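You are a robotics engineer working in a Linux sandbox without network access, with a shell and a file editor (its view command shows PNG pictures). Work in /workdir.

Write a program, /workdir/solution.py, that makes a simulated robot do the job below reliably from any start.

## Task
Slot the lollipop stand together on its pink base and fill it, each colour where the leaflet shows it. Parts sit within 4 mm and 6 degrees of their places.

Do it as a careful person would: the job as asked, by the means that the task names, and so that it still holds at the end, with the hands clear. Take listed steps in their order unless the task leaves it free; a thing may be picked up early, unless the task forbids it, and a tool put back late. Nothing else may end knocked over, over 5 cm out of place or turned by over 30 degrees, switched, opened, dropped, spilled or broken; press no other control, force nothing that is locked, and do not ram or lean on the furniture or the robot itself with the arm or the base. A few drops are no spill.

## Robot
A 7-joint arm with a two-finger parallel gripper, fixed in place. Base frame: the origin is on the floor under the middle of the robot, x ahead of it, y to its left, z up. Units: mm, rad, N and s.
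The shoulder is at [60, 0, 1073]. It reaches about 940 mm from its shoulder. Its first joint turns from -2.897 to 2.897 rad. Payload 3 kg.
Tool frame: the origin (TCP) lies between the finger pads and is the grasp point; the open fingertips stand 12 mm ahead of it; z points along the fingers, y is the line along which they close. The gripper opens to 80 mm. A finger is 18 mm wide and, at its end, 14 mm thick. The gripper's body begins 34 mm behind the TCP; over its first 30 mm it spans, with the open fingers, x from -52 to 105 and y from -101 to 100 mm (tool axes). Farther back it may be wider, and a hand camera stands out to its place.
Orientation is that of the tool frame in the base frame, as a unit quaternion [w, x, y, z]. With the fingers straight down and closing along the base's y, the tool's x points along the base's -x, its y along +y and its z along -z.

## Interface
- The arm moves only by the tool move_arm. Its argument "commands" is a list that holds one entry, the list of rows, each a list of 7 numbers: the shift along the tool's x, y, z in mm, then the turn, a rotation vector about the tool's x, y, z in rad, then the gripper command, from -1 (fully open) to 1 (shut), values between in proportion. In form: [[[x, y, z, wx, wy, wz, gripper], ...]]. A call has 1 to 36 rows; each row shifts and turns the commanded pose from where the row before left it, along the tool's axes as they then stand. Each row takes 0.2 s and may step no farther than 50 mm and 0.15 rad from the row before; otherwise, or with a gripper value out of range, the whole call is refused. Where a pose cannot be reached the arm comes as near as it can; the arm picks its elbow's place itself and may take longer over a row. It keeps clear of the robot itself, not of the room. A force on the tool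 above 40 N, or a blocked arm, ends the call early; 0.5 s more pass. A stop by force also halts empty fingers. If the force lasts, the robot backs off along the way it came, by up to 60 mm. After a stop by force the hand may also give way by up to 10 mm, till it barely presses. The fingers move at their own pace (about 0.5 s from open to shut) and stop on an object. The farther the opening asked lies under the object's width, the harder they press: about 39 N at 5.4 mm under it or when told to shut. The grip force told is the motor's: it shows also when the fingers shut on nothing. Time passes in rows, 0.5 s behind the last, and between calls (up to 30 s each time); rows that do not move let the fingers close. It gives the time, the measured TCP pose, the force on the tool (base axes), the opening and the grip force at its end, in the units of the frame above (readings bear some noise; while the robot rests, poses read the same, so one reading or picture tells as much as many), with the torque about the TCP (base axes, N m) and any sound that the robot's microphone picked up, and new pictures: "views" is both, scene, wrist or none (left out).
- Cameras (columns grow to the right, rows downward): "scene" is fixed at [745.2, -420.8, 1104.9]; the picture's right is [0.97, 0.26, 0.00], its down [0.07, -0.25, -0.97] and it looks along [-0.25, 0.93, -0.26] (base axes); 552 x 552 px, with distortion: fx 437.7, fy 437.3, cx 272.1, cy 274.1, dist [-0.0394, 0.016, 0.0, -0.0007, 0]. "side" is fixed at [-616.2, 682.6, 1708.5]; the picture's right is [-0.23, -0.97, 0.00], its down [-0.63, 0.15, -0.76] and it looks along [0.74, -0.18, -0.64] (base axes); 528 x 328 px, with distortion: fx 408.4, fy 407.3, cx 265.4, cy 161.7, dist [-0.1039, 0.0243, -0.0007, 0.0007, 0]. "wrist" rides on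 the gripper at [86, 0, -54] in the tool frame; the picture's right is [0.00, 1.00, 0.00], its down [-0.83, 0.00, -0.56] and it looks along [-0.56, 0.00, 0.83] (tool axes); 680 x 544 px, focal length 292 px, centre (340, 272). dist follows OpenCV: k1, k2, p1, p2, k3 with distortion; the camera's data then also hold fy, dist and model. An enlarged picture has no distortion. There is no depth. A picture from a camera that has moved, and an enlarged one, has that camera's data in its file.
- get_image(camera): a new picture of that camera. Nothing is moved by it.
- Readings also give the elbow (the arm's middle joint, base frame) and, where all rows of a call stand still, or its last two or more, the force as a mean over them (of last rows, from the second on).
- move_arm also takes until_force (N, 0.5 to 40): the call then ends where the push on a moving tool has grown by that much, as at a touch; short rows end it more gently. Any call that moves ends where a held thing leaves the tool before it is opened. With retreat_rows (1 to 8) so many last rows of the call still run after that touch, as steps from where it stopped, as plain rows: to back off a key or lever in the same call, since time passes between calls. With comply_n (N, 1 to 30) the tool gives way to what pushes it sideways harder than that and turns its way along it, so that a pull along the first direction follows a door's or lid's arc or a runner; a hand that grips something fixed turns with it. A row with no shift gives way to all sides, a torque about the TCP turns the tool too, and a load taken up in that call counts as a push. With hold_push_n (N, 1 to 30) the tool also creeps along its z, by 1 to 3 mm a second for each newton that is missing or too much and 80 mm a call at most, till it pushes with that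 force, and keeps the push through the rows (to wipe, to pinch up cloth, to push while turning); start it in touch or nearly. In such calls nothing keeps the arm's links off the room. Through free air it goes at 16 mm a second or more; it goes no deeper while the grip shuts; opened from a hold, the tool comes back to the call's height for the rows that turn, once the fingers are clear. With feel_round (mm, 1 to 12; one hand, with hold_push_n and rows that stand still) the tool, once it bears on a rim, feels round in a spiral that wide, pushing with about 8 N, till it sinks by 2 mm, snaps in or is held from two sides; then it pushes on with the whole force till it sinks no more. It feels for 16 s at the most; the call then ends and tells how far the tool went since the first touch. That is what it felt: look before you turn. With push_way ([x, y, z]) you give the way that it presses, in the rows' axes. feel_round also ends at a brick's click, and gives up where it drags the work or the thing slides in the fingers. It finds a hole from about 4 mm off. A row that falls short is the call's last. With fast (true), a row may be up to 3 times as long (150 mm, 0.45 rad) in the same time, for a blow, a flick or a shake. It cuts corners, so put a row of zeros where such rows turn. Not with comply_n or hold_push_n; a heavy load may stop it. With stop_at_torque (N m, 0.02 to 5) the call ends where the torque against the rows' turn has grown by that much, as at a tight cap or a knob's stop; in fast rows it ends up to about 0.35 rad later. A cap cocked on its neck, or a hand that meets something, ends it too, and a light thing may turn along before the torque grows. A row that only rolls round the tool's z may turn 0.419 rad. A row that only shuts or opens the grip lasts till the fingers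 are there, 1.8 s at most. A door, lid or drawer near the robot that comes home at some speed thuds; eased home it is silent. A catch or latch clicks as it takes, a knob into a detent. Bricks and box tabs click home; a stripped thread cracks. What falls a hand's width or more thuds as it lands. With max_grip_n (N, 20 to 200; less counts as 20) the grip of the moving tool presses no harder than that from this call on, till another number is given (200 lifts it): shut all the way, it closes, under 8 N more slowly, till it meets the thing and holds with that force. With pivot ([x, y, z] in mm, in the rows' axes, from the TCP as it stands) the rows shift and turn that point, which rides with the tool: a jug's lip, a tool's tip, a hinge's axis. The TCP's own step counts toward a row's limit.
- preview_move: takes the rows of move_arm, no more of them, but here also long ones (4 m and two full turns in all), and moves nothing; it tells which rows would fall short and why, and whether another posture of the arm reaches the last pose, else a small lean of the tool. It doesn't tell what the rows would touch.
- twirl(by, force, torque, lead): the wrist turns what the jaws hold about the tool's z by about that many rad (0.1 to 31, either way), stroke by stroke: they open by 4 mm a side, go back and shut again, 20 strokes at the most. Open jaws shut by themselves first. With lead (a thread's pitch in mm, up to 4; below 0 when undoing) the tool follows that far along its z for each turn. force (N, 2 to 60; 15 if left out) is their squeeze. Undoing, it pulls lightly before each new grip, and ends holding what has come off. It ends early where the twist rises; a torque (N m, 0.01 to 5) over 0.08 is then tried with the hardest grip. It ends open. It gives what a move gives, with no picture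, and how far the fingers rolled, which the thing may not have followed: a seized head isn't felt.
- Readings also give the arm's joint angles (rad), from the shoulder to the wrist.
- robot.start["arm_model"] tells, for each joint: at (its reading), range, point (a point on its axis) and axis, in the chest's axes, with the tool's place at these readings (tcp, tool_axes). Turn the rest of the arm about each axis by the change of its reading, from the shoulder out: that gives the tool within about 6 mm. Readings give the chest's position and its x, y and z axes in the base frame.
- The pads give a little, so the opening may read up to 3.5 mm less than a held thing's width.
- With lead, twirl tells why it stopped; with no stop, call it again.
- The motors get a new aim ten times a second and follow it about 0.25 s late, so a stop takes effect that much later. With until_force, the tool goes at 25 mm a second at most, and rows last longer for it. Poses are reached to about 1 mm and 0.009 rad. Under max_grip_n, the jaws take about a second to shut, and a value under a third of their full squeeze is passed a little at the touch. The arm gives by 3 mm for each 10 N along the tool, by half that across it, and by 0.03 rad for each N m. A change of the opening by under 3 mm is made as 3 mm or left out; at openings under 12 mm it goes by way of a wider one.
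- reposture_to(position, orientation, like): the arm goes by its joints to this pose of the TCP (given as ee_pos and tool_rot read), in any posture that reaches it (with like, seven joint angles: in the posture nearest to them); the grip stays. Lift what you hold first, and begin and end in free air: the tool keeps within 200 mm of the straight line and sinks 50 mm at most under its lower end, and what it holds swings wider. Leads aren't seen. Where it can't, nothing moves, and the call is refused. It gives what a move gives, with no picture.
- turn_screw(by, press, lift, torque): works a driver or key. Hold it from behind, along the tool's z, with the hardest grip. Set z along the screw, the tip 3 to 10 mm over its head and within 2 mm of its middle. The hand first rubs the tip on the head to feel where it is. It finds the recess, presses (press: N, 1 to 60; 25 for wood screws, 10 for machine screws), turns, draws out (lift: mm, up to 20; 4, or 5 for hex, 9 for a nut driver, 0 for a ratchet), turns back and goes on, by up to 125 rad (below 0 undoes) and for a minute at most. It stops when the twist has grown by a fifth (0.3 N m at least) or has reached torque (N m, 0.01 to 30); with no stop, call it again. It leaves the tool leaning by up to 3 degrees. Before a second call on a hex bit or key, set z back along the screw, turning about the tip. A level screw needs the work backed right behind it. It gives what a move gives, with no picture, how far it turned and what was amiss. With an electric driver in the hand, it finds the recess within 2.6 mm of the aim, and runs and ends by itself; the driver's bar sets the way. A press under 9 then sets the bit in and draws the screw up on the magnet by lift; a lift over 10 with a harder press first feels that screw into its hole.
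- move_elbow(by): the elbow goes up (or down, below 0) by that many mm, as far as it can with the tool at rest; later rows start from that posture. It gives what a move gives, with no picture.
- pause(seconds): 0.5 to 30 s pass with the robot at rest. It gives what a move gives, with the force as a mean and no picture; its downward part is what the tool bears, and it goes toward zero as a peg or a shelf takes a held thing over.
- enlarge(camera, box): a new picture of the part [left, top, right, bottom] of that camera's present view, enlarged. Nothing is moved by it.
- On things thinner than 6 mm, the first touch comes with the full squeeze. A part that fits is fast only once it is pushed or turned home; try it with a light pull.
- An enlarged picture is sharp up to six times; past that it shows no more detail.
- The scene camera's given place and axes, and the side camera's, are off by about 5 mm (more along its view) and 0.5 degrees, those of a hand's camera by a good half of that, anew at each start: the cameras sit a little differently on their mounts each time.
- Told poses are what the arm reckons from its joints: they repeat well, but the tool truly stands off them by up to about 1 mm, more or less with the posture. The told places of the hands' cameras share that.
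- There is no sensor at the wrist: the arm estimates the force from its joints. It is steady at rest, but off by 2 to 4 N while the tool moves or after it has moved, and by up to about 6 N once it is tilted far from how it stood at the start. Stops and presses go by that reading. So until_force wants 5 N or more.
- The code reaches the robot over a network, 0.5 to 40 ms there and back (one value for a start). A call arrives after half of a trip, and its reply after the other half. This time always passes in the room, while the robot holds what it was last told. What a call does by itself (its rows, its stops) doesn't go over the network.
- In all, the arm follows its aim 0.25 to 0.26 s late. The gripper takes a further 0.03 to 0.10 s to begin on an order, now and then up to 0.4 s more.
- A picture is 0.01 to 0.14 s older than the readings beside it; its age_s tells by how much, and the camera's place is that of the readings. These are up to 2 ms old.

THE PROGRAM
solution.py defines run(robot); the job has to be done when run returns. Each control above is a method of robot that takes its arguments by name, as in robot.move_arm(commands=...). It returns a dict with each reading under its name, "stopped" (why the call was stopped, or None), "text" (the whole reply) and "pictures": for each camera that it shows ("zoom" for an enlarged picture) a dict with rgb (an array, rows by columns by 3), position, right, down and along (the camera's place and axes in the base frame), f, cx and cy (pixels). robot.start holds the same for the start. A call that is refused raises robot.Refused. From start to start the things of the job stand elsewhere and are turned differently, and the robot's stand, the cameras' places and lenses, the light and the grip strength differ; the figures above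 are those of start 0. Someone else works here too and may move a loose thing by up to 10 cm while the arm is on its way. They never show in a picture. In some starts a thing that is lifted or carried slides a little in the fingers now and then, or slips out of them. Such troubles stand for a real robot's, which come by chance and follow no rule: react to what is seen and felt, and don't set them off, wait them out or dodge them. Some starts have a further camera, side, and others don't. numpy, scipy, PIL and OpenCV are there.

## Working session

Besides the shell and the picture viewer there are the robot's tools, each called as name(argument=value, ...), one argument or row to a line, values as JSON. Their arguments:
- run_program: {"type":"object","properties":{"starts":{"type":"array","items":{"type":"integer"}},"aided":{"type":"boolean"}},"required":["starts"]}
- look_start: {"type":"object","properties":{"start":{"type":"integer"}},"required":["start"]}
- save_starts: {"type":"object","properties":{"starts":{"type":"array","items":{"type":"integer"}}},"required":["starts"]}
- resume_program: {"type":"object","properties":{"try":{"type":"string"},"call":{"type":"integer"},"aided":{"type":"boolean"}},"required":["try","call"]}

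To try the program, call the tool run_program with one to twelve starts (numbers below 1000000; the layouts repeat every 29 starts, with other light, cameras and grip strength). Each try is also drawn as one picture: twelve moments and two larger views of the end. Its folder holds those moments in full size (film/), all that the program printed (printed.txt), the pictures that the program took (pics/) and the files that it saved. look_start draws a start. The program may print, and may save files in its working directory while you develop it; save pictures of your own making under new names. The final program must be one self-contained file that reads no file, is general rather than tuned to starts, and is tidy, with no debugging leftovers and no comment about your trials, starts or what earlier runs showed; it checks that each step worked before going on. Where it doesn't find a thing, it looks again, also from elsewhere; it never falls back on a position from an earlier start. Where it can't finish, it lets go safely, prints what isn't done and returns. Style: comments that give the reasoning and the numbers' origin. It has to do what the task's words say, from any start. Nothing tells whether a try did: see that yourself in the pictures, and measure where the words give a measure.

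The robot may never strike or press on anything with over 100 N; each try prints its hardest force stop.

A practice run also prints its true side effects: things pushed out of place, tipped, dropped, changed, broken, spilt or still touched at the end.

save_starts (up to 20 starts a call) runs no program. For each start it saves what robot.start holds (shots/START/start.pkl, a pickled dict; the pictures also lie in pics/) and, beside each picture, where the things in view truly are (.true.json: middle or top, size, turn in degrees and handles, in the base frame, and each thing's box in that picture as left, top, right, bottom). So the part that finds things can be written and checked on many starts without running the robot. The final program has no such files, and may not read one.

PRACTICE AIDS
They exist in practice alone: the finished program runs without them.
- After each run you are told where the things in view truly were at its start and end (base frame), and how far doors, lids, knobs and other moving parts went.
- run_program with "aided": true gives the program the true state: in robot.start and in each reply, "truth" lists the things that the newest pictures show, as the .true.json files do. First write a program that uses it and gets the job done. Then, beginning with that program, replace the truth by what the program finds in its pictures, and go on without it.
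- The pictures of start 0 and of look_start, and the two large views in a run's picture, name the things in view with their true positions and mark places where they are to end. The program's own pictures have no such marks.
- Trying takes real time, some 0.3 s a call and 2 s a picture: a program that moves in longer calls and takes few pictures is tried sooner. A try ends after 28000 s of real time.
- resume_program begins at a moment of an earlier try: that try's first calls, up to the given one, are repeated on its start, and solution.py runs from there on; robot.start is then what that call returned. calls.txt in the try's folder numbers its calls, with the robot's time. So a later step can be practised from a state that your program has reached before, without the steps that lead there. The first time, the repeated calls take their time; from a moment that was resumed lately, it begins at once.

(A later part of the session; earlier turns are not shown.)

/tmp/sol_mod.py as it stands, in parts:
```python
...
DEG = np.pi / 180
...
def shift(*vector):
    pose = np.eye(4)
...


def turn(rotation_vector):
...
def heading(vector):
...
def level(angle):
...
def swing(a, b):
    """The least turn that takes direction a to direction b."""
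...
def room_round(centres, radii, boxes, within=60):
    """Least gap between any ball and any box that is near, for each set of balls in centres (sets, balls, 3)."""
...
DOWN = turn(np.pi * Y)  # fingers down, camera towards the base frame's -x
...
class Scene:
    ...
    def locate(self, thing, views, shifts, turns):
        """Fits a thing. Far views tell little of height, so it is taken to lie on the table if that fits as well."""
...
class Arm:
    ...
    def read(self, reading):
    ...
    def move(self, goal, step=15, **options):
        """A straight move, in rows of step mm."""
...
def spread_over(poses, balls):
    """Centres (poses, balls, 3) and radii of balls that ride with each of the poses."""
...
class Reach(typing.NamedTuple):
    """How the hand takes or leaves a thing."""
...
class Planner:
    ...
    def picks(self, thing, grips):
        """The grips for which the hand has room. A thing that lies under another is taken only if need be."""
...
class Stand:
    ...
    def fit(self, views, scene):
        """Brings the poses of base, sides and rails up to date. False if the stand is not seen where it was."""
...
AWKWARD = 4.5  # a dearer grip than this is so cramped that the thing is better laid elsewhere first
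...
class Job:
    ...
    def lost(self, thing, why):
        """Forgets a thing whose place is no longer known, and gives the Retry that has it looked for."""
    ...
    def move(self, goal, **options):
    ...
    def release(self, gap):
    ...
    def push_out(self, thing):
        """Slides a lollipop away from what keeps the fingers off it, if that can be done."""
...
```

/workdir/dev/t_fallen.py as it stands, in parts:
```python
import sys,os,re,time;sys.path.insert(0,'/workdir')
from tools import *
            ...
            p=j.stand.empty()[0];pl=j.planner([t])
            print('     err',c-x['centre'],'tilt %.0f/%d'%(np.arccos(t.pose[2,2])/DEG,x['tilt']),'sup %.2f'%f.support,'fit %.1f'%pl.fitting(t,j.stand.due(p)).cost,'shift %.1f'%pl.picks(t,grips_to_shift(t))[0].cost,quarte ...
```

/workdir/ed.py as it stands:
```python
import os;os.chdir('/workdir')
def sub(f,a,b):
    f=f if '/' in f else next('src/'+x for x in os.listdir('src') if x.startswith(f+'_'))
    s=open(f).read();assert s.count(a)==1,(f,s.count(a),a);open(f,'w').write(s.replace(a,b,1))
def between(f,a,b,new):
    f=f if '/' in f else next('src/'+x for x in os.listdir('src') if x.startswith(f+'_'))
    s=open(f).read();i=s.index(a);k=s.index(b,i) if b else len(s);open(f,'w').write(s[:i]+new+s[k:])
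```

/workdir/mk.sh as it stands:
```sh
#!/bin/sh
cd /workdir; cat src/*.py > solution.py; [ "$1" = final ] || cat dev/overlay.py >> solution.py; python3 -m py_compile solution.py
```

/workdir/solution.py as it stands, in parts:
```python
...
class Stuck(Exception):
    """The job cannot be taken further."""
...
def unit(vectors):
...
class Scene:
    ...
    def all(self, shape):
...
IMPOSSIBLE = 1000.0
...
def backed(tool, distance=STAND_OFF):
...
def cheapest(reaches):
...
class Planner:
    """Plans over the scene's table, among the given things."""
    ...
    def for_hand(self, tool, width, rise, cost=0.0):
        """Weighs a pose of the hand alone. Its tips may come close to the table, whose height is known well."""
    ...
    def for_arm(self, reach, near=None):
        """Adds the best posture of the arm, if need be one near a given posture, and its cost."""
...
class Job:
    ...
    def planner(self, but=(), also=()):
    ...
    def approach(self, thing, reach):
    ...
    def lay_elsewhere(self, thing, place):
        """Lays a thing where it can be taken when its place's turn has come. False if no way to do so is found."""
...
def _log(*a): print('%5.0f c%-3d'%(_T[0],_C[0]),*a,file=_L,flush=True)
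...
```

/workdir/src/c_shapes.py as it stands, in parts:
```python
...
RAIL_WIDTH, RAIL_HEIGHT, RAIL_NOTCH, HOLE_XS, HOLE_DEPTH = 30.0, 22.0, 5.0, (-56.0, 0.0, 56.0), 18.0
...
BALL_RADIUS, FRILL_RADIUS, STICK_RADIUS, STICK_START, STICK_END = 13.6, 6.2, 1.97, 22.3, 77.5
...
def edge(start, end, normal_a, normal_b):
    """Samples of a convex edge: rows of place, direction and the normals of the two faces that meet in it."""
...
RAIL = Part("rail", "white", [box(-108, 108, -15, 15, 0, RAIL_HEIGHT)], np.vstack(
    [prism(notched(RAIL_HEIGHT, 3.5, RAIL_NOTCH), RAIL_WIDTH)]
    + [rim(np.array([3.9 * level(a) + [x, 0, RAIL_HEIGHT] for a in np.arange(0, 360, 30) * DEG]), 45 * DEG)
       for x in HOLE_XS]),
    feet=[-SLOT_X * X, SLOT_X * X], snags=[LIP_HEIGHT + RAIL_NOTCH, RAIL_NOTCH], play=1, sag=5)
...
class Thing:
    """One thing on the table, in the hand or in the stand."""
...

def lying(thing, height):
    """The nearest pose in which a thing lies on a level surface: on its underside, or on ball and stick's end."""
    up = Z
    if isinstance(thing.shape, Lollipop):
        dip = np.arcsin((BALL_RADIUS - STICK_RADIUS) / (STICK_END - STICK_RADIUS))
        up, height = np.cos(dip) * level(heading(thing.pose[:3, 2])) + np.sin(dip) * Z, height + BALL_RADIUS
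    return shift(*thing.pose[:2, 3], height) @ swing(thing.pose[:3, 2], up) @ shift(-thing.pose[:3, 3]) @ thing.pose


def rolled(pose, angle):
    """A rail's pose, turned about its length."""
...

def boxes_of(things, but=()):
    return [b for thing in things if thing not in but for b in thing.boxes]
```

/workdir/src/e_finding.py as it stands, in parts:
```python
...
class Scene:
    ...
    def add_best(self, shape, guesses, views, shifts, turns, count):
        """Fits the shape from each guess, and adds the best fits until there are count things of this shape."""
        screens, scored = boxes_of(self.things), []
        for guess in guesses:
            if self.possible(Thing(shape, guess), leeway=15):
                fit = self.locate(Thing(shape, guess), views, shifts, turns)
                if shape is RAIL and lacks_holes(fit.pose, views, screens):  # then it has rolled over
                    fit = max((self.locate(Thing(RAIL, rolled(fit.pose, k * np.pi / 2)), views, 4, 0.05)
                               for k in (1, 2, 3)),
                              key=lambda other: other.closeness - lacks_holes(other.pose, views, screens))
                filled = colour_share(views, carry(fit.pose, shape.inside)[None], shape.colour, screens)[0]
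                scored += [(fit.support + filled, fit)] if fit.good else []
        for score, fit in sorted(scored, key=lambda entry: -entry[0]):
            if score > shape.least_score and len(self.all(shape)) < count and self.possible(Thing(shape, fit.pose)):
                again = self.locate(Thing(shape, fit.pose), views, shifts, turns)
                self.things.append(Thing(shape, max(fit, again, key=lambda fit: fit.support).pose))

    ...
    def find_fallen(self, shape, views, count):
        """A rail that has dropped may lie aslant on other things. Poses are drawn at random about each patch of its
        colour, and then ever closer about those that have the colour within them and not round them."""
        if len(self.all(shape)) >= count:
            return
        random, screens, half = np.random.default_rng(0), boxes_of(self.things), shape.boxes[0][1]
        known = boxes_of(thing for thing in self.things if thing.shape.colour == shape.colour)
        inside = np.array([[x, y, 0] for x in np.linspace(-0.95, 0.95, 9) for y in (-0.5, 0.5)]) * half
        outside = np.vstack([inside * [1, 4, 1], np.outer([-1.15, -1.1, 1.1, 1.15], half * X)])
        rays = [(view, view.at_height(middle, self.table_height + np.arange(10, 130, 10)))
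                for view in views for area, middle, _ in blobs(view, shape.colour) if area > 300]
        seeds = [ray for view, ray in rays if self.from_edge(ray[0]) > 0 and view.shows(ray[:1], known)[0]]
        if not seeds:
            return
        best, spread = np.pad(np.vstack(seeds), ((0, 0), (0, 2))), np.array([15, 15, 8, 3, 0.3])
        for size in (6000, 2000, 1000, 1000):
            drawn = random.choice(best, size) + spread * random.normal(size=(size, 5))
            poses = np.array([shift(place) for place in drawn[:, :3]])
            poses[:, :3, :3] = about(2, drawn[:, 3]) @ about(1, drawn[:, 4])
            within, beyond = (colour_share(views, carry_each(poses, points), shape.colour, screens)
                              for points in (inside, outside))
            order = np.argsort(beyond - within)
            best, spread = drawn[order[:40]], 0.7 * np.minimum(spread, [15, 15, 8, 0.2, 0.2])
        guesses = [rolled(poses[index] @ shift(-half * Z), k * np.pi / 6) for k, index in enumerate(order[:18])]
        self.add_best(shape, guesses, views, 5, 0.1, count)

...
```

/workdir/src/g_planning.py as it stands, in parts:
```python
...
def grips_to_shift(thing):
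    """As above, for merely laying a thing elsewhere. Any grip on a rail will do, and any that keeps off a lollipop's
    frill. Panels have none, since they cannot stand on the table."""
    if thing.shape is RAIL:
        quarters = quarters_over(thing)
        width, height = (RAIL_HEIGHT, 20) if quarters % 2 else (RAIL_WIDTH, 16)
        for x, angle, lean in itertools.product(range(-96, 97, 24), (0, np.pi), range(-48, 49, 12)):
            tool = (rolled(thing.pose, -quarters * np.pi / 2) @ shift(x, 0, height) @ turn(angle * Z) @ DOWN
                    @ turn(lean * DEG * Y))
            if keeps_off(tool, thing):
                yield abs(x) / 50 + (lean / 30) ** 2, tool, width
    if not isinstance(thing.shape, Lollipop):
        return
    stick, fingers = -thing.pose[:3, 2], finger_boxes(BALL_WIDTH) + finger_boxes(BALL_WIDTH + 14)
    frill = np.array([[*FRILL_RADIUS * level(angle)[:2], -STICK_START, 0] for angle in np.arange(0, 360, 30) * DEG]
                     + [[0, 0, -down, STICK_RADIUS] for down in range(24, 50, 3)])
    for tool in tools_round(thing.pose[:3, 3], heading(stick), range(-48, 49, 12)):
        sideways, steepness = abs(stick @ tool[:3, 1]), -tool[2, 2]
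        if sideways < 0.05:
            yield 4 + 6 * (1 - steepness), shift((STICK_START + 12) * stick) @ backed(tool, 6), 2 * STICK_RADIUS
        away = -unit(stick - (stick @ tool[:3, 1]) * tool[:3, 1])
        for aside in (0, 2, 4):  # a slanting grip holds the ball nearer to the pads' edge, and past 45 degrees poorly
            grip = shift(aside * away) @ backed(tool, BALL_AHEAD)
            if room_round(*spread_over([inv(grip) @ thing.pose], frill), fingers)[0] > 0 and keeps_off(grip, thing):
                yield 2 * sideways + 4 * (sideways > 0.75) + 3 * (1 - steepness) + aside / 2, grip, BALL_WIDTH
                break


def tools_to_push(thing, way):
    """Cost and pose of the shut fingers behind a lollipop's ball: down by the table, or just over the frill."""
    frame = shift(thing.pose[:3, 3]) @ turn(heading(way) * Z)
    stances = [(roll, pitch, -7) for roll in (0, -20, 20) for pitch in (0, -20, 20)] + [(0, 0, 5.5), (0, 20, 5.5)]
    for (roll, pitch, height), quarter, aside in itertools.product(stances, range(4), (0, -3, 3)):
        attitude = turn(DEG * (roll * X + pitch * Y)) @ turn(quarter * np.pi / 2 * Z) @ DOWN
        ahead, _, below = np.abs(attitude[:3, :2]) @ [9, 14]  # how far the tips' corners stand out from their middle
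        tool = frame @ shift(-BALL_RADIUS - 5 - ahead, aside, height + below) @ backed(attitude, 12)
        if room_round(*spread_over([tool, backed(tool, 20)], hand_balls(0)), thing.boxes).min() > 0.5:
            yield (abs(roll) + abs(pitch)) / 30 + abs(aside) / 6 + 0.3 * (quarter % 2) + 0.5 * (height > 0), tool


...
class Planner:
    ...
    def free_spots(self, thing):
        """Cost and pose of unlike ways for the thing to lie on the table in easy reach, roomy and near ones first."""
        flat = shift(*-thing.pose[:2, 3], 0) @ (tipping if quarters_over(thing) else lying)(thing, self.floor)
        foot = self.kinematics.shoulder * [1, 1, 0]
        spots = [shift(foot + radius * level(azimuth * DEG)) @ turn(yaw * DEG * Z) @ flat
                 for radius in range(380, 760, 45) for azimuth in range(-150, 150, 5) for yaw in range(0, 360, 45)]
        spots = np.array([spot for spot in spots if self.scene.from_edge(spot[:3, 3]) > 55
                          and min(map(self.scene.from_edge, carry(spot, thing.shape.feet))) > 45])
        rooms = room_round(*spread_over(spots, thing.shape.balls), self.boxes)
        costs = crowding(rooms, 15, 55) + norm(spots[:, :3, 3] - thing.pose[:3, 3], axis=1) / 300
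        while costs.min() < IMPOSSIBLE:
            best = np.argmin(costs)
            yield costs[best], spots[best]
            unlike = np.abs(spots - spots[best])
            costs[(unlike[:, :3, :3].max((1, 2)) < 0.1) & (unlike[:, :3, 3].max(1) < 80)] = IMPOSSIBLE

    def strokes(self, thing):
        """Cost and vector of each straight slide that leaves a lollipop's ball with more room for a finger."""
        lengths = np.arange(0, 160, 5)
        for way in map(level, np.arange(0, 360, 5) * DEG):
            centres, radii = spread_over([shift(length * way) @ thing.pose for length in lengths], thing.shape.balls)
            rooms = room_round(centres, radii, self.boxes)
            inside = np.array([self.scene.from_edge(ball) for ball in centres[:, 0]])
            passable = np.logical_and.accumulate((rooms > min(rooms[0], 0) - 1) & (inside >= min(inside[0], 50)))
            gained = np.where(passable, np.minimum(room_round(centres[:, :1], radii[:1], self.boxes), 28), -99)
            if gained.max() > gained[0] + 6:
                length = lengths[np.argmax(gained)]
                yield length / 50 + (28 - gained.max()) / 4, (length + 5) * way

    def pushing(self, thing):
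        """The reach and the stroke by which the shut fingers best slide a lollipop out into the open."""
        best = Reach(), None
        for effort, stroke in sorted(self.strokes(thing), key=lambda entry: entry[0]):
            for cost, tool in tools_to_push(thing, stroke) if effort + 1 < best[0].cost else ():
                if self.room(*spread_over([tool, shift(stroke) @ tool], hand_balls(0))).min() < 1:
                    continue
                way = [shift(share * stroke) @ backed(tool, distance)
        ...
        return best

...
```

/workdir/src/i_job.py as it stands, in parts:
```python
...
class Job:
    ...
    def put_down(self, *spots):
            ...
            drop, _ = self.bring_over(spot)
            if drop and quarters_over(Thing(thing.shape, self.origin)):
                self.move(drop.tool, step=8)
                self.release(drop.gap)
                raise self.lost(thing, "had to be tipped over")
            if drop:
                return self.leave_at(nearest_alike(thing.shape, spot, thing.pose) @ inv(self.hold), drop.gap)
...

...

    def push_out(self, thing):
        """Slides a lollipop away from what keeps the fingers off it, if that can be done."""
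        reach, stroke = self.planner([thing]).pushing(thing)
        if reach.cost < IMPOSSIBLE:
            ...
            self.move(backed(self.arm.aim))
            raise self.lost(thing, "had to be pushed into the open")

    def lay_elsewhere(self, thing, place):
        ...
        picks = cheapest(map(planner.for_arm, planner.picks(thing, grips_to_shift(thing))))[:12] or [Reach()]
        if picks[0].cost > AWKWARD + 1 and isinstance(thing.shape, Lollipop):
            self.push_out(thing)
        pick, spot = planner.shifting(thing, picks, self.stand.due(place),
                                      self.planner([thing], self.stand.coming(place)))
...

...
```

```bash
cd /workdir && cat > /tmp/e2.py <<'E'
import sys;sys.path.insert(0,'/workdir')
from ed import *
s=open('src/c_shapes.py').read()
a=s.index('def lying(');b=s.index('def boxes_of(')
s=s[:a]+'''def rolled(pose, quarters):
    """A rail's pose, turned about its length by so many quarter turns."""
    return pose @ shift(RAIL_HEIGHT / 2 * Z) @ turn(quarters * np.pi / 2 * X) @ shift(-RAIL_HEIGHT / 2 * Z)


def quarters_over(thing):
    """By how many quarter turns a rail has rolled over."""
    return round(np.arctan2(*thing.pose[2, 1:3]) / (np.pi / 2)) if thing.shape is RAIL else 0


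def section(rail):
    """Width and height of a rail as it lies."""
    return np.roll([RAIL_WIDTH, RAIL_HEIGHT], quarters_over(rail))


def lying(thing, height):
    """The nearest pose in which a thing lies on a level surface: on a face, or on ball and stick's end."""
    up, pose = Z, rolled(thing.pose, -quarters_over(thing))
    if isinstance(thing.shape, Lollipop):
        dip = np.arcsin((BALL_RADIUS - STICK_RADIUS) / (STICK_END - STICK_RADIUS))
        up, height = np.cos(dip) * level(heading(pose[:3, 2])) + np.sin(dip) * Z, height + BALL_RADIUS
    return shift(*pose[:2, 3], height) @ swing(pose[:3, 2], up) @ shift(-pose[:3, 3]) @ thing.pose


'''+s[b:]
open('src/c_shapes.py','w').write(s)
sub('e','''                    fit = max((self.locate(Thing(RAIL, rolled(fit.pose, k * np.pi / 2)), views, 4, 0.05)
                               for k in (1, 2, 3)),
''','''                    fit = max((self.locate(Thing(RAIL, rolled(fit.pose, k)), views, 4, 0.05) for k in (1, 2, 3)),
''')
sub('e','k * np.pi / 6) for k, index','k / 3) for k, index')
sub('g','''        quarters = quarters_over(thing)
        width, height = (RAIL_HEIGHT, 20) if quarters % 2 else (RAIL_WIDTH, 16)
''','''        middle, (width, height) = rolled(thing.pose, -quarters_over(thing)) @ shift(RAIL_HEIGHT / 2 * Z), section(thing)
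''')
sub('g','''            tool = (rolled(thing.pose, -quarters * np.pi / 2) @ shift(x, 0, height) @ turn(angle * Z) @ DOWN
                    @ turn(lean * DEG * Y))
''','''            tool = middle @ shift(x, 0, height / 2 - 6) @ turn(angle * Z) @ DOWN @ turn(lean * DEG * Y)
''')
sub('g','''    """Cost and pose of the shut fingers behind a lollipop's ball: down by the table, or just over the frill."""
    frame = shift(thing.pose[:3, 3]) @ turn(heading(way) * Z)
    stances = [(roll, pitch, -7) for roll in (0, -20, 20) for pitch in (0, -20, 20)] + [(0, 0, 5.5), (0, 20, 5.5)]
''','''    """Cost and pose of the shut fingers behind a ball (by the table, or just over the frill) or a rail's top edge."""
    middle, radius = thing.pose[:3, 3], BALL_RADIUS
    stances = [(roll, pitch, -7) for roll in (0, -20, 20) for pitch in (0, -20, 20)] + [(0, 0, 5.5), (0, 20, 5.5)]
    if thing.shape is RAIL:
        middle, (radius, top) = thing.middle, section(thing) / 2
        stances = [(0, 0, top - 6)]
    frame = shift(middle) @ turn(heading(way) * Z)
''')
sub('g','shift(-BALL_RADIUS - 5 - ahead','shift(-radius - 5 - ahead')
sub('g','''    def strokes(self, thing):''','''    def tippings(self, rail):
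        """Cost and vector of the stroke that drags a rail's top edge up and over, if the rail has room to roll back."""
        way = np.sign(quarters_over(rail)) * np.cross(Z, rail.pose[:3, 0])
        if room_round(*spread_over([shift(k * 20 * way) @ rail.pose for k in (1, 2)], RAIL.balls), self.boxes).min() > 0:
            yield 0, 48 * way + (np.hypot(RAIL_WIDTH, RAIL_HEIGHT) + 1 - section(rail)[1]) * Z

    def slides(self, thing):''')
sub('g','''        """The reach and the stroke by which the shut fingers best slide a lollipop out into the open."""
        best = Reach(), None
        for effort, stroke in sorted(self.strokes(thing), key=lambda entry: entry[0]):
''','''        """The reach and the stroke by which the shut fingers best tip a rail, or slide a lollipop into the open."""
        best, strokes = (Reach(), None), self.tippings(thing) if thing.shape is RAIL else self.slides(thing)
        for effort, stroke in sorted(strokes, key=lambda entry: entry[0]):
''')
sub('g','(tipping if quarters_over(thing) else lying)(thing, self.floor)','lying(thing, self.floor)')
sub('i','''            if drop and quarters_over(Thing(thing.shape, self.origin)):
                self.move(drop.tool, step=8)
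                self.release(drop.gap)
                raise self.lost(thing, "had to be tipped over")
''','')
sub('i','''    def push_out(self, thing):
        """Slides a lollipop away from what keeps the fingers off it, if that can be done."""
''','''    def push(self, thing):
        """Slides a lollipop away from what keeps the fingers off it, or tips a rail back, if that can be done."""
''')
sub('i','"had to be pushed into the open"','"had to be pushed before it can be taken"')
sub('i','''        if picks[0].cost > AWKWARD + 1 and isinstance(thing.shape, Lollipop):
            self.push_out(thing)
''','''        if quarters_over(thing) or (picks[0].cost > AWKWARD + 1 and isinstance(thing.shape, Lollipop)):
            self.push(thing)
''')
E
python3 /tmp/e2.py && python3 dev/lint.py; sed -i 's/quarters_over(t) and pl.shifting/quarters_over(t) and pl.pushing(t)[0].cost,quarters_over(t) and pl.shifting/' dev/t_fallen.py; OMP_NUM_THREADS=1 python3 dev/t_fallen.py 036 039_start3; grep -n -B2 -A3 "LAY rail" runs/039_start3/log.txt | head -30 | cut -c1-180; grep -n -B6 "rail is not where" runs/039_start3/log.txt | cut -c1-200 | head -40
```

```text
unused {'rim'}
unknown attr set()
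long [1319] lines 2053
036_start10 [44, 45, 46] slab 0 fallen 1 15.3s [(751.0, 0), (791.0, 8)]
     err [-0.4  1.  -0.9] tilt 9/8 sup 1.00 fit 1.4 shift 0.0 0 0
036_start10 [69, 70, 71] slab 1 fallen 0 1.1s [(751.0, 0), (796.0, 0)]
     err [-0.3  0.6 -0.6] tilt 0/0 sup 0.77 fit 2.5 shift 0.6 0 0
036_start10 [75, 76, 77] slab 0 fallen 1 13.9s [(777.0, 180), (796.0, 0)]
     err [-1.1  0.7 -0.2] tilt 177/180 sup 0.85 fit 1000.0 shift 1000.0 1000.0 1000.0
036_start10 [82, 83, 84] slab 1 fallen 0 1.4s [(751.0, 180), (796.0, 0)]
     err [-0.5  0.6  0.1] tilt 180/180 sup 0.86 fit 1000.0 shift 0.0 0.7337627118378922 0.8388562712140286
036_start20 [49, 50, 51] slab 1 fallen 0 1.4s [(751.0, 0), (755.0, 90)]
     err [-1.3 -1.3 -0.3] tilt 85/90 sup 0.92 fit 1000.0 shift 0.0 1000.0 1.0102404486426826
036_start20 [107, 108, 109] slab 1 fallen 0 1.1s [(751.0, 0), (755.0, 90)]
     err [-0.7  0.8  0.3] tilt 0/0 sup 0.91 fit 1.0 shift 0.0 0 0
036_start3 [56, 57, 58] slab 0 fallen 1 10.6s [(751.0, 0), (796.0, 0)]
     err [ 1.7 -1.3  2.9] tilt 0/0 sup 0.98 fit 3.9 shift 3.2 0 0
036_start3 [65, 66, 67] slab 1 fallen 0 1.5s [(757.0, 104), (796.0, 0)]
     err [3.7 1.1 3.2] tilt 94/104 sup 0.80 fit 1000.0 shift 4.1 1000.0 5.588576596318244
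036_start7 [68, 69, 70] slab 1 fallen 0 1.6s [(751.0, 0)]
     err [-0.7  1.4  0.6] tilt 0/0 sup 0.95 fit 0.6 shift 0.0 0 0
039_start3 [30, 31, 32] slab 1 fallen 0 1.7s [(751.0, 0), (755.0, 90)]
     err [ 1.2 -1.1  0.2] tilt 89/90 sup 0.86 fit 1000.0 shift 0.0 1000.0 0.9954898313366436
77-  248 c157     stand v [39] share 0.99 n 789 d [-1.1  0.1  0.4] l[-0.  -0.2 -0. ]t0 r[ 0.  -0.4 -0. ]t0 f[-0.   0.2 -0.1]t0
78-  248 c157     fit rail 1 v [39] sup 0.94 col 0.99 n 241 d [ 0.  -0.1 -0. ] [-0.1 -0.  -0. ] err [ 1.1 -0.5  1.1] 0
79:  248 c157 LAY rail
80-  248 c157 TAKE rail [495.  299.1 755. ] cost 2.6 gap 36 rise 45 z [  0.1   0.1 -10. ] cpu 45
81-  262 c162     fit rail 1 v [40] sup 0.74 col 0.94 n 197 d [-0.3  0.8 -0.2] [-0.5 -0.1  0.1] err [ 0.9 -0.3  0. ] 90
82-  265 c164     fit rail 1 v [41] sup 0.35 col 0.92 n 156 d [ 0.3 -0.1  0.6] [-0.1  0.   0. ] err [ 1.2 -0.4  0.6] 90
--
97-  283 c176     fit yellow 1 v [41, 42, 43, 44] sup 0.96 col 0.96 n 251 d [0.3 0.1 0.5] [0.5 0.  0.2] err [ 1.6 -2.2  1.2] 81
98-  283 c176 found 15 missing [] cpu 48
99:  283 c176 LAY rail
100-  283 c176 TAKE rail [494.8 300.  754.9] cost 2.9 gap 36 rise 45 z [ 1.9 -0.9 -9.8] cpu 54
101-  295 c179     fit rail 1 v [45] sup 0.59 col 0.99 n 110 d [-1.7  0.7 -0.1] [-0.8  0.3  0. ] err [-0.8  0.4 -0.1] 90
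102-  295 c179     fit rail 1 v [45] sup 0.40 col 0.98 n 114 d [-2.  -0.1  0.2] [-4.   1.8 -0. ] err [-1.1 -0.4  0.2] 90
--
122-  338 c207   NOT SITTING back rail
123-  338 c207 found 15 missing [] cpu 58
124:  338 c207 LAY rail
125-  338 c207 TAKE rail [491.2 292.5 756. ] cost 2.2 gap 36 rise 45 z [  0.  -0. -10.] cpu 63
126-  349 c210     fit rail 1 v [52] sup 0.22 col 0.97 n 145 d [-0.7  2.3 -0.7] [-0.2  0.4  0.1] err [0.2 1.2 0.3] 90
127-  349 c210     fit rail 1 v [52] sup 0.01 col 0.96 n 148 d [-1.5  0.8 -0.2] [-1.2  5.1  0.1] err [-0.6 -0.3  0.7] 90
--
143-  376 c227   NOT SITTING back rail
144-  376 c227 found 15 missing [] cpu 67
145:  376 c227 LAY rail
146-  376 c227 TAKE rail [512.5 297.4 755.8] cost 1.9 gap 36 rise 45 z [ -0.1  -0.  -10. ] cpu 72
147-  389 c230     fit rail 1 v [56] sup 0.88 col 0.97 n 142 d [-0.4  1.1 -0. ] [ 0.2 -0.1 -0. ] err [0.4 0.1 0.8] 90
148-  391 c232     fit rail 1 v [57] sup 0.82 col 0.81 n 128 d [ 0.5 -0.4 -0. ] [-0.2 -0.3 -0. ] err [ 0.9 -0.3  0.8] 90
--
166-  444 c262   NOT SITTING back rail
167-  444 c262 found 15 missing [] cpu 76
78-  248 c157     fit rail 1 v [39] sup 0.94 col 0.99 n 241 d [ 0.  -0.1 -0. ] [-0.1 -0.  -0. ] err [ 1.1 -0.5  1.1] 0
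79-  248 c157 LAY rail
80-  248 c157 TAKE rail [495.  299.1 755. ] cost 2.6 gap 36 rise 45 z [  0.1   0.1 -10. ] cpu 45
81-  262 c162     fit rail 1 v [40] sup 0.74 col 0.94 n 197 d [-0.3  0.8 -0.2] [-0.5 -0.1  0.1] err [ 0.9 -0.3  0. ] 90
82-  265 c164     fit rail 1 v [41] sup 0.35 col 0.92 n 156 d [ 0.3 -0.1  0.6] [-0.1  0.   0. ] err [ 1.2 -0.4  0.6] 90
83-  265 c164     fit rail 1 v [41] sup 0.18 col 0.92 n 155 d [ 0.3 -0.1  0.7] [-0.1  0.   0. ] err [ 1.2 -0.4  0.7] 90
84:  266 c165 PRINT Trying again: the rail is not where it was
--
122-  338 c207   NOT SITTING back rail
123-  338 c207 found 15 missing [] cpu 58
124-  338 c207 LAY rail
125-  338 c207 TAKE rail [491.2 292.5 756. ] cost 2.2 gap 36 rise 45 z [  0.  -0. -10.] cpu 63
126-  349 c210     fit rail 1 v [52] sup 0.22 col 0.97 n 145 d [-0.7  2.3 -0.7] [-0.2  0.4  0.1] err [0.2 1.2 0.3] 90
127-  349 c210     fit rail 1 v [52] sup 0.01 col 0.96 n 148 d [-1.5  0.8 -0.2] [-1.2  5.1  0.1] err [-0.6 -0.3  0.7] 90
128:  350 c211 PRINT Trying again: the rail is not where it was
--
213-  560 c331 found 15 missing [] cpu 94
214-  560 c331 LAY rail
215-  560 c331 TAKE rail [714.2   3.4 755.9] cost 2.5 gap 36 rise 45 z [ -0.   -0.1 -10. ] cpu 95
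216-  569 c335     fit rail 1 v [77] sup 0.90 col 0.99 n 182 d [-0.   0.2  0.2] [-2.8  2.5  0.1] err [ 0.1 -1.8  1.1] 90
217-  571 c337     fit rail 1 v [78] sup 0.30 col 0.99 n 180 d [-1.5 -0.1  1.6] [-1.9  0.4 -0. ] err [-1.4 -1.9  2.7] 90
218-  571 c337     fit rail 1 v [78] sup 0.41 col 0.96 n 175 d [-0.8 -1.  -0.6] [-4.2  2.9 -0.1] err [-0.7 -2.8  0.5] 90
219:  573 c338 PRINT Trying again: the rail is not where it was
--
235-  599 c354 found 14 missing ['rail'] cpu 117
236-  640 c367 found 15 missing [] cpu 119
237-  640 c367 LAY rail
238-  640 c367 TAKE rail [709.5  -2.4 770.8] cost 2.4 gap 44 rise 45 z [  0.2   0.2 -10. ] cpu 126
239-  662 c375     fit rail 1 v [85] sup 0.17 col 0.96 n 199 d [ 0.6  0.7 -0.1] [-0.4  0.4  0.1] err [3.3 1.6 4.7] 90
240-  662 c375     fit rail 1 v [85] sup 0.26 col 0.82 n 207 d [-5.3 -3.4 -9.4] [-10.  -12.3  -1.3] err [-2.6 -2.6 -4.6] 90
241:  664 c376 PRINT Trying again: the rail is not where it was
```

```bash
cd /workdir && python3 - <<'E'
from ed import *
sub('g','''        if room_round(*spread_over([shift(k * 20 * way) @ rail.pose for k in (1, 2)], RAIL.balls), self.boxes).min() > 0:
''','''        beyond = spread_over([shift(distance * way) @ rail.pose for distance in (20, 40)], RAIL.balls)
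        if room_round(*beyond, self.boxes).min() > 0:
''')
E
cat > dev/roll.py <<'E'

# ==== deliberate rolling of rails ====
_NR=[0]
Job.clear_the_way=lambda s:setattr(s,"way_is_clear",True)
_fl=Job.fill;_tp=Planner.tippings
def _tp2(s,rail):
    for g in ((1,-1) if not quarters_over(rail) else (-np.sign(quarters_over(rail)),)):
        way=g*np.cross(Z,rail.pose[:3,0])
        if room_round(*spread_over([shift(d*way)@rail.pose for d in (20,40,60)],RAIL.balls),s.boxes).min()>0:
            yield 0,48*way+(np.hypot(RAIL_WIDTH,RAIL_HEIGHT)+1-section(rail)[1])*Z
def _fill(s,p):
    _log('ROLLED',[quarters_over(t) for t in s.scene.all(RAIL)],sorted({(t['centre'][2],t['tilt']) for t in _TR[0] if 'rail' in t['name']}))
    rails=sorted(s.scene.all(RAIL),key=lambda t:-abs(quarters_over(t)))
    if _NR[0]<2:
        _NR[0]+=1;Planner.tippings=_tp2
        try:
            for t in rails: s.push(t)
        finally: Planner.tippings=_tp
    if not quarters_over(rails[0]) or _NR[0]>10: raise Stuck('enough')
    _NR[0]+=1;s.lay_elsewhere(rails[0],s.stand.places[2])
Job.fill=_fill
E
./mk.sh && cat dev/roll.py >> solution.py
```

```text
(no output)
```

run_program(
  starts=[3,18],
  aided=true,
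)

```text
start 3: the program ran to its end; ended at 135 s after 75 calls; force stops 0; side effects: none; picture: runs/040_start3/film.png
truly, at the start (base frame, mm): stand base middle [578.0, 456.0, 752.0], turned -44.0 degrees; stepped side middle [333.0, 643.0, 833.0], turned -13.0 degrees; stepped side middle [421.0, 668.0, 833.0], turned 167.0 degrees; drilled rail middle [221.0, 539.0, 751.0], turned 130.0 degrees; drilled rail middle [502.0, 335.0, 751.0], turned -41.0 degrees; header card middle [362.0, 591.0, 792.0], turned -13.0 degrees; red lollipop middle [671.0, 142.0, 748.0], turned 43.0 degrees; yellow lollipop middle [485.0, 247.0, 749.0], turned 17.0 degrees; green lollipop middle [867.0, 148.0, 748.0], turned 134.0 degrees; green lollipop middle [847.0, 233.0, 748.0], turned 173.0 degrees; red lollipop middle [588.0, 157.0, 748.0], turned 41.0 degrees; yellow lollipop middle [729.0, 370.0, 748.0], turned -74.0 degrees; panel holder middle [372.0, 634.0, 753.0], turned -13.0 degrees
truly, at the end (base frame, mm): stand base middle [578.0, 456.0, 752.0], turned -44.0 degrees; stepped side middle [333.0, 643.0, 833.0], turned -13.0 degrees; stepped side middle [421.0, 668.0, 833.0], turned 167.0 degrees; drilled rail middle [202.0, 524.0, 751.0], turned 130.0 degrees; drilled rail middle [502.0, 335.0, 751.0], turned -41.0 degrees; header card middle [362.0, 591.0, 792.0], turned -13.0 degrees; red lollipop middle [671.0, 142.0, 748.0], turned 43.0 degrees; yellow lollipop middle [485.0, 247.0, 749.0], turned 17.0 degrees; green lollipop middle [867.0, 148.0, 748.0], turned 134.0 degrees; green lollipop middle [847.0, 233.0, 748.0], turned 173.0 degrees; red lollipop middle [588.0, 157.0, 748.0], turned 41.0 degrees; yellow lollipop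 middle [729.0, 370.0, 748.0], turned -74.0 degrees; panel holder middle [372.0, 634.0, 753.0], turned -13.0 degrees
Trying again: the rail had to be pushed before it can be taken
Trying again: the rail had to be pushed before it can be taken
Not finished: enough.
The left side is not in place.
The right side is not in place.
The front rail is not in place.
The back rail is not in place.
The header card is not in place.
The yellow lollipop in the back rail is not in place.
The red lollipop in the back rail is not in place.
The green lollipop in the back rail is not in place.
The green lollipop in the front rail is not in place.
The yellow lollipop in the front rail is not in place.
The red lollipop in the front rail is not in place.
t 134.8 calls 75 pics 20 cpu 33

start 18: the program ran to its end; ended at 134 s after 73 calls; force stops 0; side effects: none; picture: runs/040_start18/film.png
truly, at the start (base frame, mm): stand base middle [561.0, 358.0, 752.0], turned 90.0 degrees; stepped side middle [579.0, 665.0, 833.0], turned -89.0 degrees; stepped side middle [625.0, 586.0, 833.0], turned 91.0 degrees; drilled rail middle [424.0, 629.0, 751.0], turned 86.0 degrees; drilled rail middle [423.0, 389.0, 751.0], turned -87.0 degrees; header card middle [536.0, 623.0, 792.0], turned -89.0 degrees; red lollipop middle [724.0, -67.0, 748.0], turned 140.0 degrees; yellow lollipop middle [748.0, 201.0, 748.0], turned 30.0 degrees; green lollipop middle [430.0, 2.0, 748.0], turned 5.0 degrees; green lollipop middle [396.0, 224.0, 748.0], turned -33.0 degrees; red lollipop middle [468.0, 97.0, 748.0], turned -177.0 degrees; yellow lollipop middle [491.0, 209.0, 748.0], turned -64.0 degrees; drilled block middle [560.0, 100.0, 754.0], turned -90.0 degrees; panel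 holder middle [580.0, 625.0, 753.0], turned -89.0 degrees
truly, at the end (base frame, mm): stand base middle [561.0, 358.0, 752.0], turned 90.0 degrees; stepped side middle [579.0, 665.0, 833.0], turned -89.0 degrees; stepped side middle [625.0, 586.0, 833.0], turned 91.0 degrees; drilled rail middle [411.0, 630.0, 751.0], turned 85.0 degrees; drilled rail middle [409.0, 389.0, 751.0], turned -86.0 degrees; header card middle [536.0, 623.0, 792.0], turned -89.0 degrees; red lollipop middle [724.0, -67.0, 748.0], turned 140.0 degrees; yellow lollipop middle [748.0, 201.0, 748.0], turned 30.0 degrees; green lollipop middle [430.0, 2.0, 748.0], turned 5.0 degrees; green lollipop middle [396.0, 224.0, 748.0], turned -33.0 degrees; red lollipop middle [468.0, 97.0, 748.0], turned -177.0 degrees; yellow lollipop middle [491.0, 209.0, 748.0], turned -64.0 degrees; panel holder middle [580.0, 625.0, 753.0], turned -89.0 degrees
Trying again: the rail had to be pushed before it can be taken
Trying again: the rail had to be pushed before it can be taken
Not finished: enough.
The left side is not in place.
The right side is not in place.
The front rail is not in place.
The back rail is not in place.
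The header card is not in place.
The green lollipop in the back rail is not in place.
The red lollipop in the back rail is not in place.
The yellow lollipop in the back rail is not in place.
The red lollipop in the front rail is not in place.
The yellow lollipop in the front rail is not in place.
The green lollipop in the front rail is not in place.
t 133.6 calls 73 pics 20 cpu 30
```

```bash
cd /workdir && grep -H -E "ROLLED|PRINT Try|PRINT Not|TAKE rail|LAY|PUSH|Error| ! " runs/040_*/log.txt | sed 's/runs.040_//;s/.log.txt//' | cut -c1-130 | head -70
```

```text
start18:   33 c27  ROLLED [0, 0] [(751.0, 0)]
start18:   33 c27  PUSH rail [423.4 390.  741.1] cost 0.9 [-47.9  -2.7  16.2]
start18:   72 c37  PRINT Trying again: the rail had to be pushed before it can be taken
start18:   95 c50  ROLLED [0, 0] [(751.0, 0)]
start18:   95 c50  PUSH rail [423.9 630.  741.3] cost 1.3 [-47.9   3.4  16.2]
start18:  117 c62  PRINT Trying again: the rail had to be pushed before it can be taken
start18:  134 c73  ROLLED [0, 0] [(751.0, 0)]
start18:  134 c73  PRINT Not finished: enough.
start3:   33 c27  ROLLED [0, 0] [(751.0, 0)]
start3:   33 c27  PUSH rail [503.4 333.1 741.1] cost 1000.0 None
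start3:   33 c27  PUSH rail [222.4 538.2 740.7] cost 0.9 [-36.7 -30.9  16.2]
start3:   75 c38  PRINT Trying again: the rail had to be pushed before it can be taken
start3:   92 c49  ROLLED [0, 0] [(751.0, 0)]
start3:   92 c49  PUSH rail [503.4 333.1 741.1] cost 1000.0 None
start3:   92 c49  PUSH rail [211.7 529.8 740.6] cost 1.1 [-36.5 -31.2  16.2]
start3:  117 c63  PRINT Trying again: the rail had to be pushed before it can be taken
start3:  135 c75  ROLLED [0, 0] [(751.0, 0)]
start3:  135 c75  PRINT Not finished: enough.
```

```bash
cd /workdir && cp -r src /tmp/src_040 && cat >> dev/roll.py <<'E'
_pu=Job.push
def _push(s,t):
    if t.shape is not RAIL: return _pu(s,t)
    pl=s.planner([t])
    for _,stroke in pl.tippings(t):
        w,h=section(t);way=unit(stroke*[1,1,0])
        r=cheapest(pl.for_arm(pl.for_hand(shift(t.middle+(h/2+3)*Z)@turn((heading(way)+a*np.pi/2)*Z)@DOWN,36,0)) for a in (1,-1))[0]
        _log('PUSH',r.cost,r.gap)
        if r.cost<IMPOSSIBLE:
            s.approach(t,r)
            a=shift(way*((r.gap-w)/2+1))@s.arm.aim
            s.move(a,step=3)
            if _NR[0]%2: s.move(shift(way*22+(34-(h-9))*Z)@a,step=2)
            else: s.move(shift(way*40+(34-(h-9))*Z)@a,step=2)
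            s.move(shift(way*16)@s.arm.aim,step=2)
            s.move(backed(s.arm.aim))
            raise s.lost(t,'pushed')
Job.push=_push
E
./mk.sh && cat dev/roll.py >> solution.py; echo '
def print(*a,**k):
    if "file" not in k: _Q[0]=0;_log("PRINT",*a)
    else: _print(*a,**k)' | tee -a dev/roll.py >> solution.py
```

```text
(no output)
```

run_program(
  starts=[3,18],
  aided=true,
)

```text
start 3: the program ran to its end; ended at 33 s after 27 calls; force stops 0; side effects: none; picture: runs/041_start3/film.png
truly, at the start (base frame, mm): stand base middle [578.0, 456.0, 752.0], turned -44.0 degrees; stepped side middle [333.0, 643.0, 833.0], turned -13.0 degrees; stepped side middle [421.0, 668.0, 833.0], turned 167.0 degrees; drilled rail middle [221.0, 539.0, 751.0], turned 130.0 degrees; drilled rail middle [502.0, 335.0, 751.0], turned -41.0 degrees; header card middle [362.0, 591.0, 792.0], turned -13.0 degrees; red lollipop middle [671.0, 142.0, 748.0], turned 43.0 degrees; yellow lollipop middle [485.0, 247.0, 749.0], turned 17.0 degrees; green lollipop middle [867.0, 148.0, 748.0], turned 134.0 degrees; green lollipop middle [847.0, 233.0, 748.0], turned 173.0 degrees; red lollipop middle [588.0, 157.0, 748.0], turned 41.0 degrees; yellow lollipop middle [729.0, 370.0, 748.0], turned -74.0 degrees; panel holder middle [372.0, 634.0, 753.0], turned -13.0 degrees
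truly, at the end (base frame, mm): stand base middle [578.0, 456.0, 752.0], turned -44.0 degrees; stepped side middle [333.0, 643.0, 833.0], turned -13.0 degrees; stepped side middle [421.0, 668.0, 833.0], turned 167.0 degrees; drilled rail middle [221.0, 539.0, 751.0], turned 130.0 degrees; drilled rail middle [502.0, 335.0, 751.0], turned -41.0 degrees; header card middle [362.0, 591.0, 792.0], turned -13.0 degrees; red lollipop middle [671.0, 142.0, 748.0], turned 43.0 degrees; yellow lollipop middle [485.0, 247.0, 749.0], turned 17.0 degrees; green lollipop middle [867.0, 148.0, 748.0], turned 134.0 degrees; green lollipop middle [847.0, 233.0, 748.0], turned 173.0 degrees; red lollipop middle [588.0, 157.0, 748.0], turned 41.0 degrees; yellow lollipop middle [729.0, 370.0, 748.0], turned -74.0 degrees; drilled block middle [714.0, 219.0, 754.0], turned -45.0 degrees

start 18: the program ran to its end; ended at 142 s after 72 calls; force stops 0; side effects: none; picture: runs/041_start18/film.png
truly, at the start (base frame, mm): stand base middle [561.0, 358.0, 752.0], turned 90.0 degrees; stepped side middle [579.0, 665.0, 833.0], turned -89.0 degrees; stepped side middle [625.0, 586.0, 833.0], turned 91.0 degrees; drilled rail middle [424.0, 629.0, 751.0], turned 86.0 degrees; drilled rail middle [423.0, 389.0, 751.0], turned -87.0 degrees; header card middle [536.0, 623.0, 792.0], turned -89.0 degrees; red lollipop middle [724.0, -67.0, 748.0], turned 140.0 degrees; yellow lollipop middle [748.0, 201.0, 748.0], turned 30.0 degrees; green lollipop middle [430.0, 2.0, 748.0], turned 5.0 degrees; green lollipop middle [396.0, 224.0, 748.0], turned -33.0 degrees; red lollipop middle [468.0, 97.0, 748.0], turned -177.0 degrees; yellow lollipop middle [491.0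, 209.0, 748.0], turned -64.0 degrees; drilled block middle [560.0, 100.0, 754.0], turned -90.0 degrees; panel holder middle [580.0, 625.0, 753.0], turned -89.0 degrees
truly, at the end (base frame, mm): stand base middle [561.0, 358.0, 752.0], turned 90.0 degrees; stepped side middle [579.0, 665.0, 833.0], turned -89.0 degrees; stepped side middle [625.0, 586.0, 833.0], turned 91.0 degrees; drilled rail middle [406.0, 630.0, 751.0], turned 86.0 degrees; drilled rail middle [413.0, 388.0, 751.0], turned -87.0 degrees; header card middle [536.0, 623.0, 792.0], turned -89.0 degrees; red lollipop middle [724.0, -67.0, 748.0], turned 140.0 degrees; yellow lollipop middle [748.0, 201.0, 748.0], turned 30.0 degrees; green lollipop middle [430.0, 2.0, 748.0], turned 5.0 degrees; green lollipop middle [396.0, 224.0, 748.0], turned -33.0 degrees; red lollipop middle [468.0, 97.0, 748.0], turned -177.0 degrees; yellow lollipop middle [491.0, 209.0, 748.0], turned -64.0 degrees; panel holder middle [580.0, 625.0, 753.0], turned -89.0 degrees
```

```bash
cd /workdir && grep -H -E "ROLLED|PRINT Try|PRINT Not|TAKE rail|LAY|PUSH|Error| ! " runs/041_*/log.txt | sed 's/runs.041_//;s/.log.txt//' | cut -c1-130 | head -70
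```

```text
start18:   33 c27  ROLLED [0, 0] [(751.0, 0)]
start18:   33 c27  PUSH 0.3330514893639592 50
start18:   80 c37  PRINT Trying again: the rail pushed
start18:  100 c49  ROLLED [0, 0] [(751.0, 0)]
start18:  100 c49  PUSH 2.141754890400356 50
start18:  123 c60  PRINT Trying again: the rail pushed
start18:  142 c72  ROLLED [0, 0] [(751.0, 0)]
start18:  142 c72  PRINT Not finished: enough.
start3:   33 c27  ROLLED [0, 0] [(751.0, 0)]
start3:   33 c27  PUSH 1000.0 0.0
start3:   33 c27  PRINT Not finished: enough.
```

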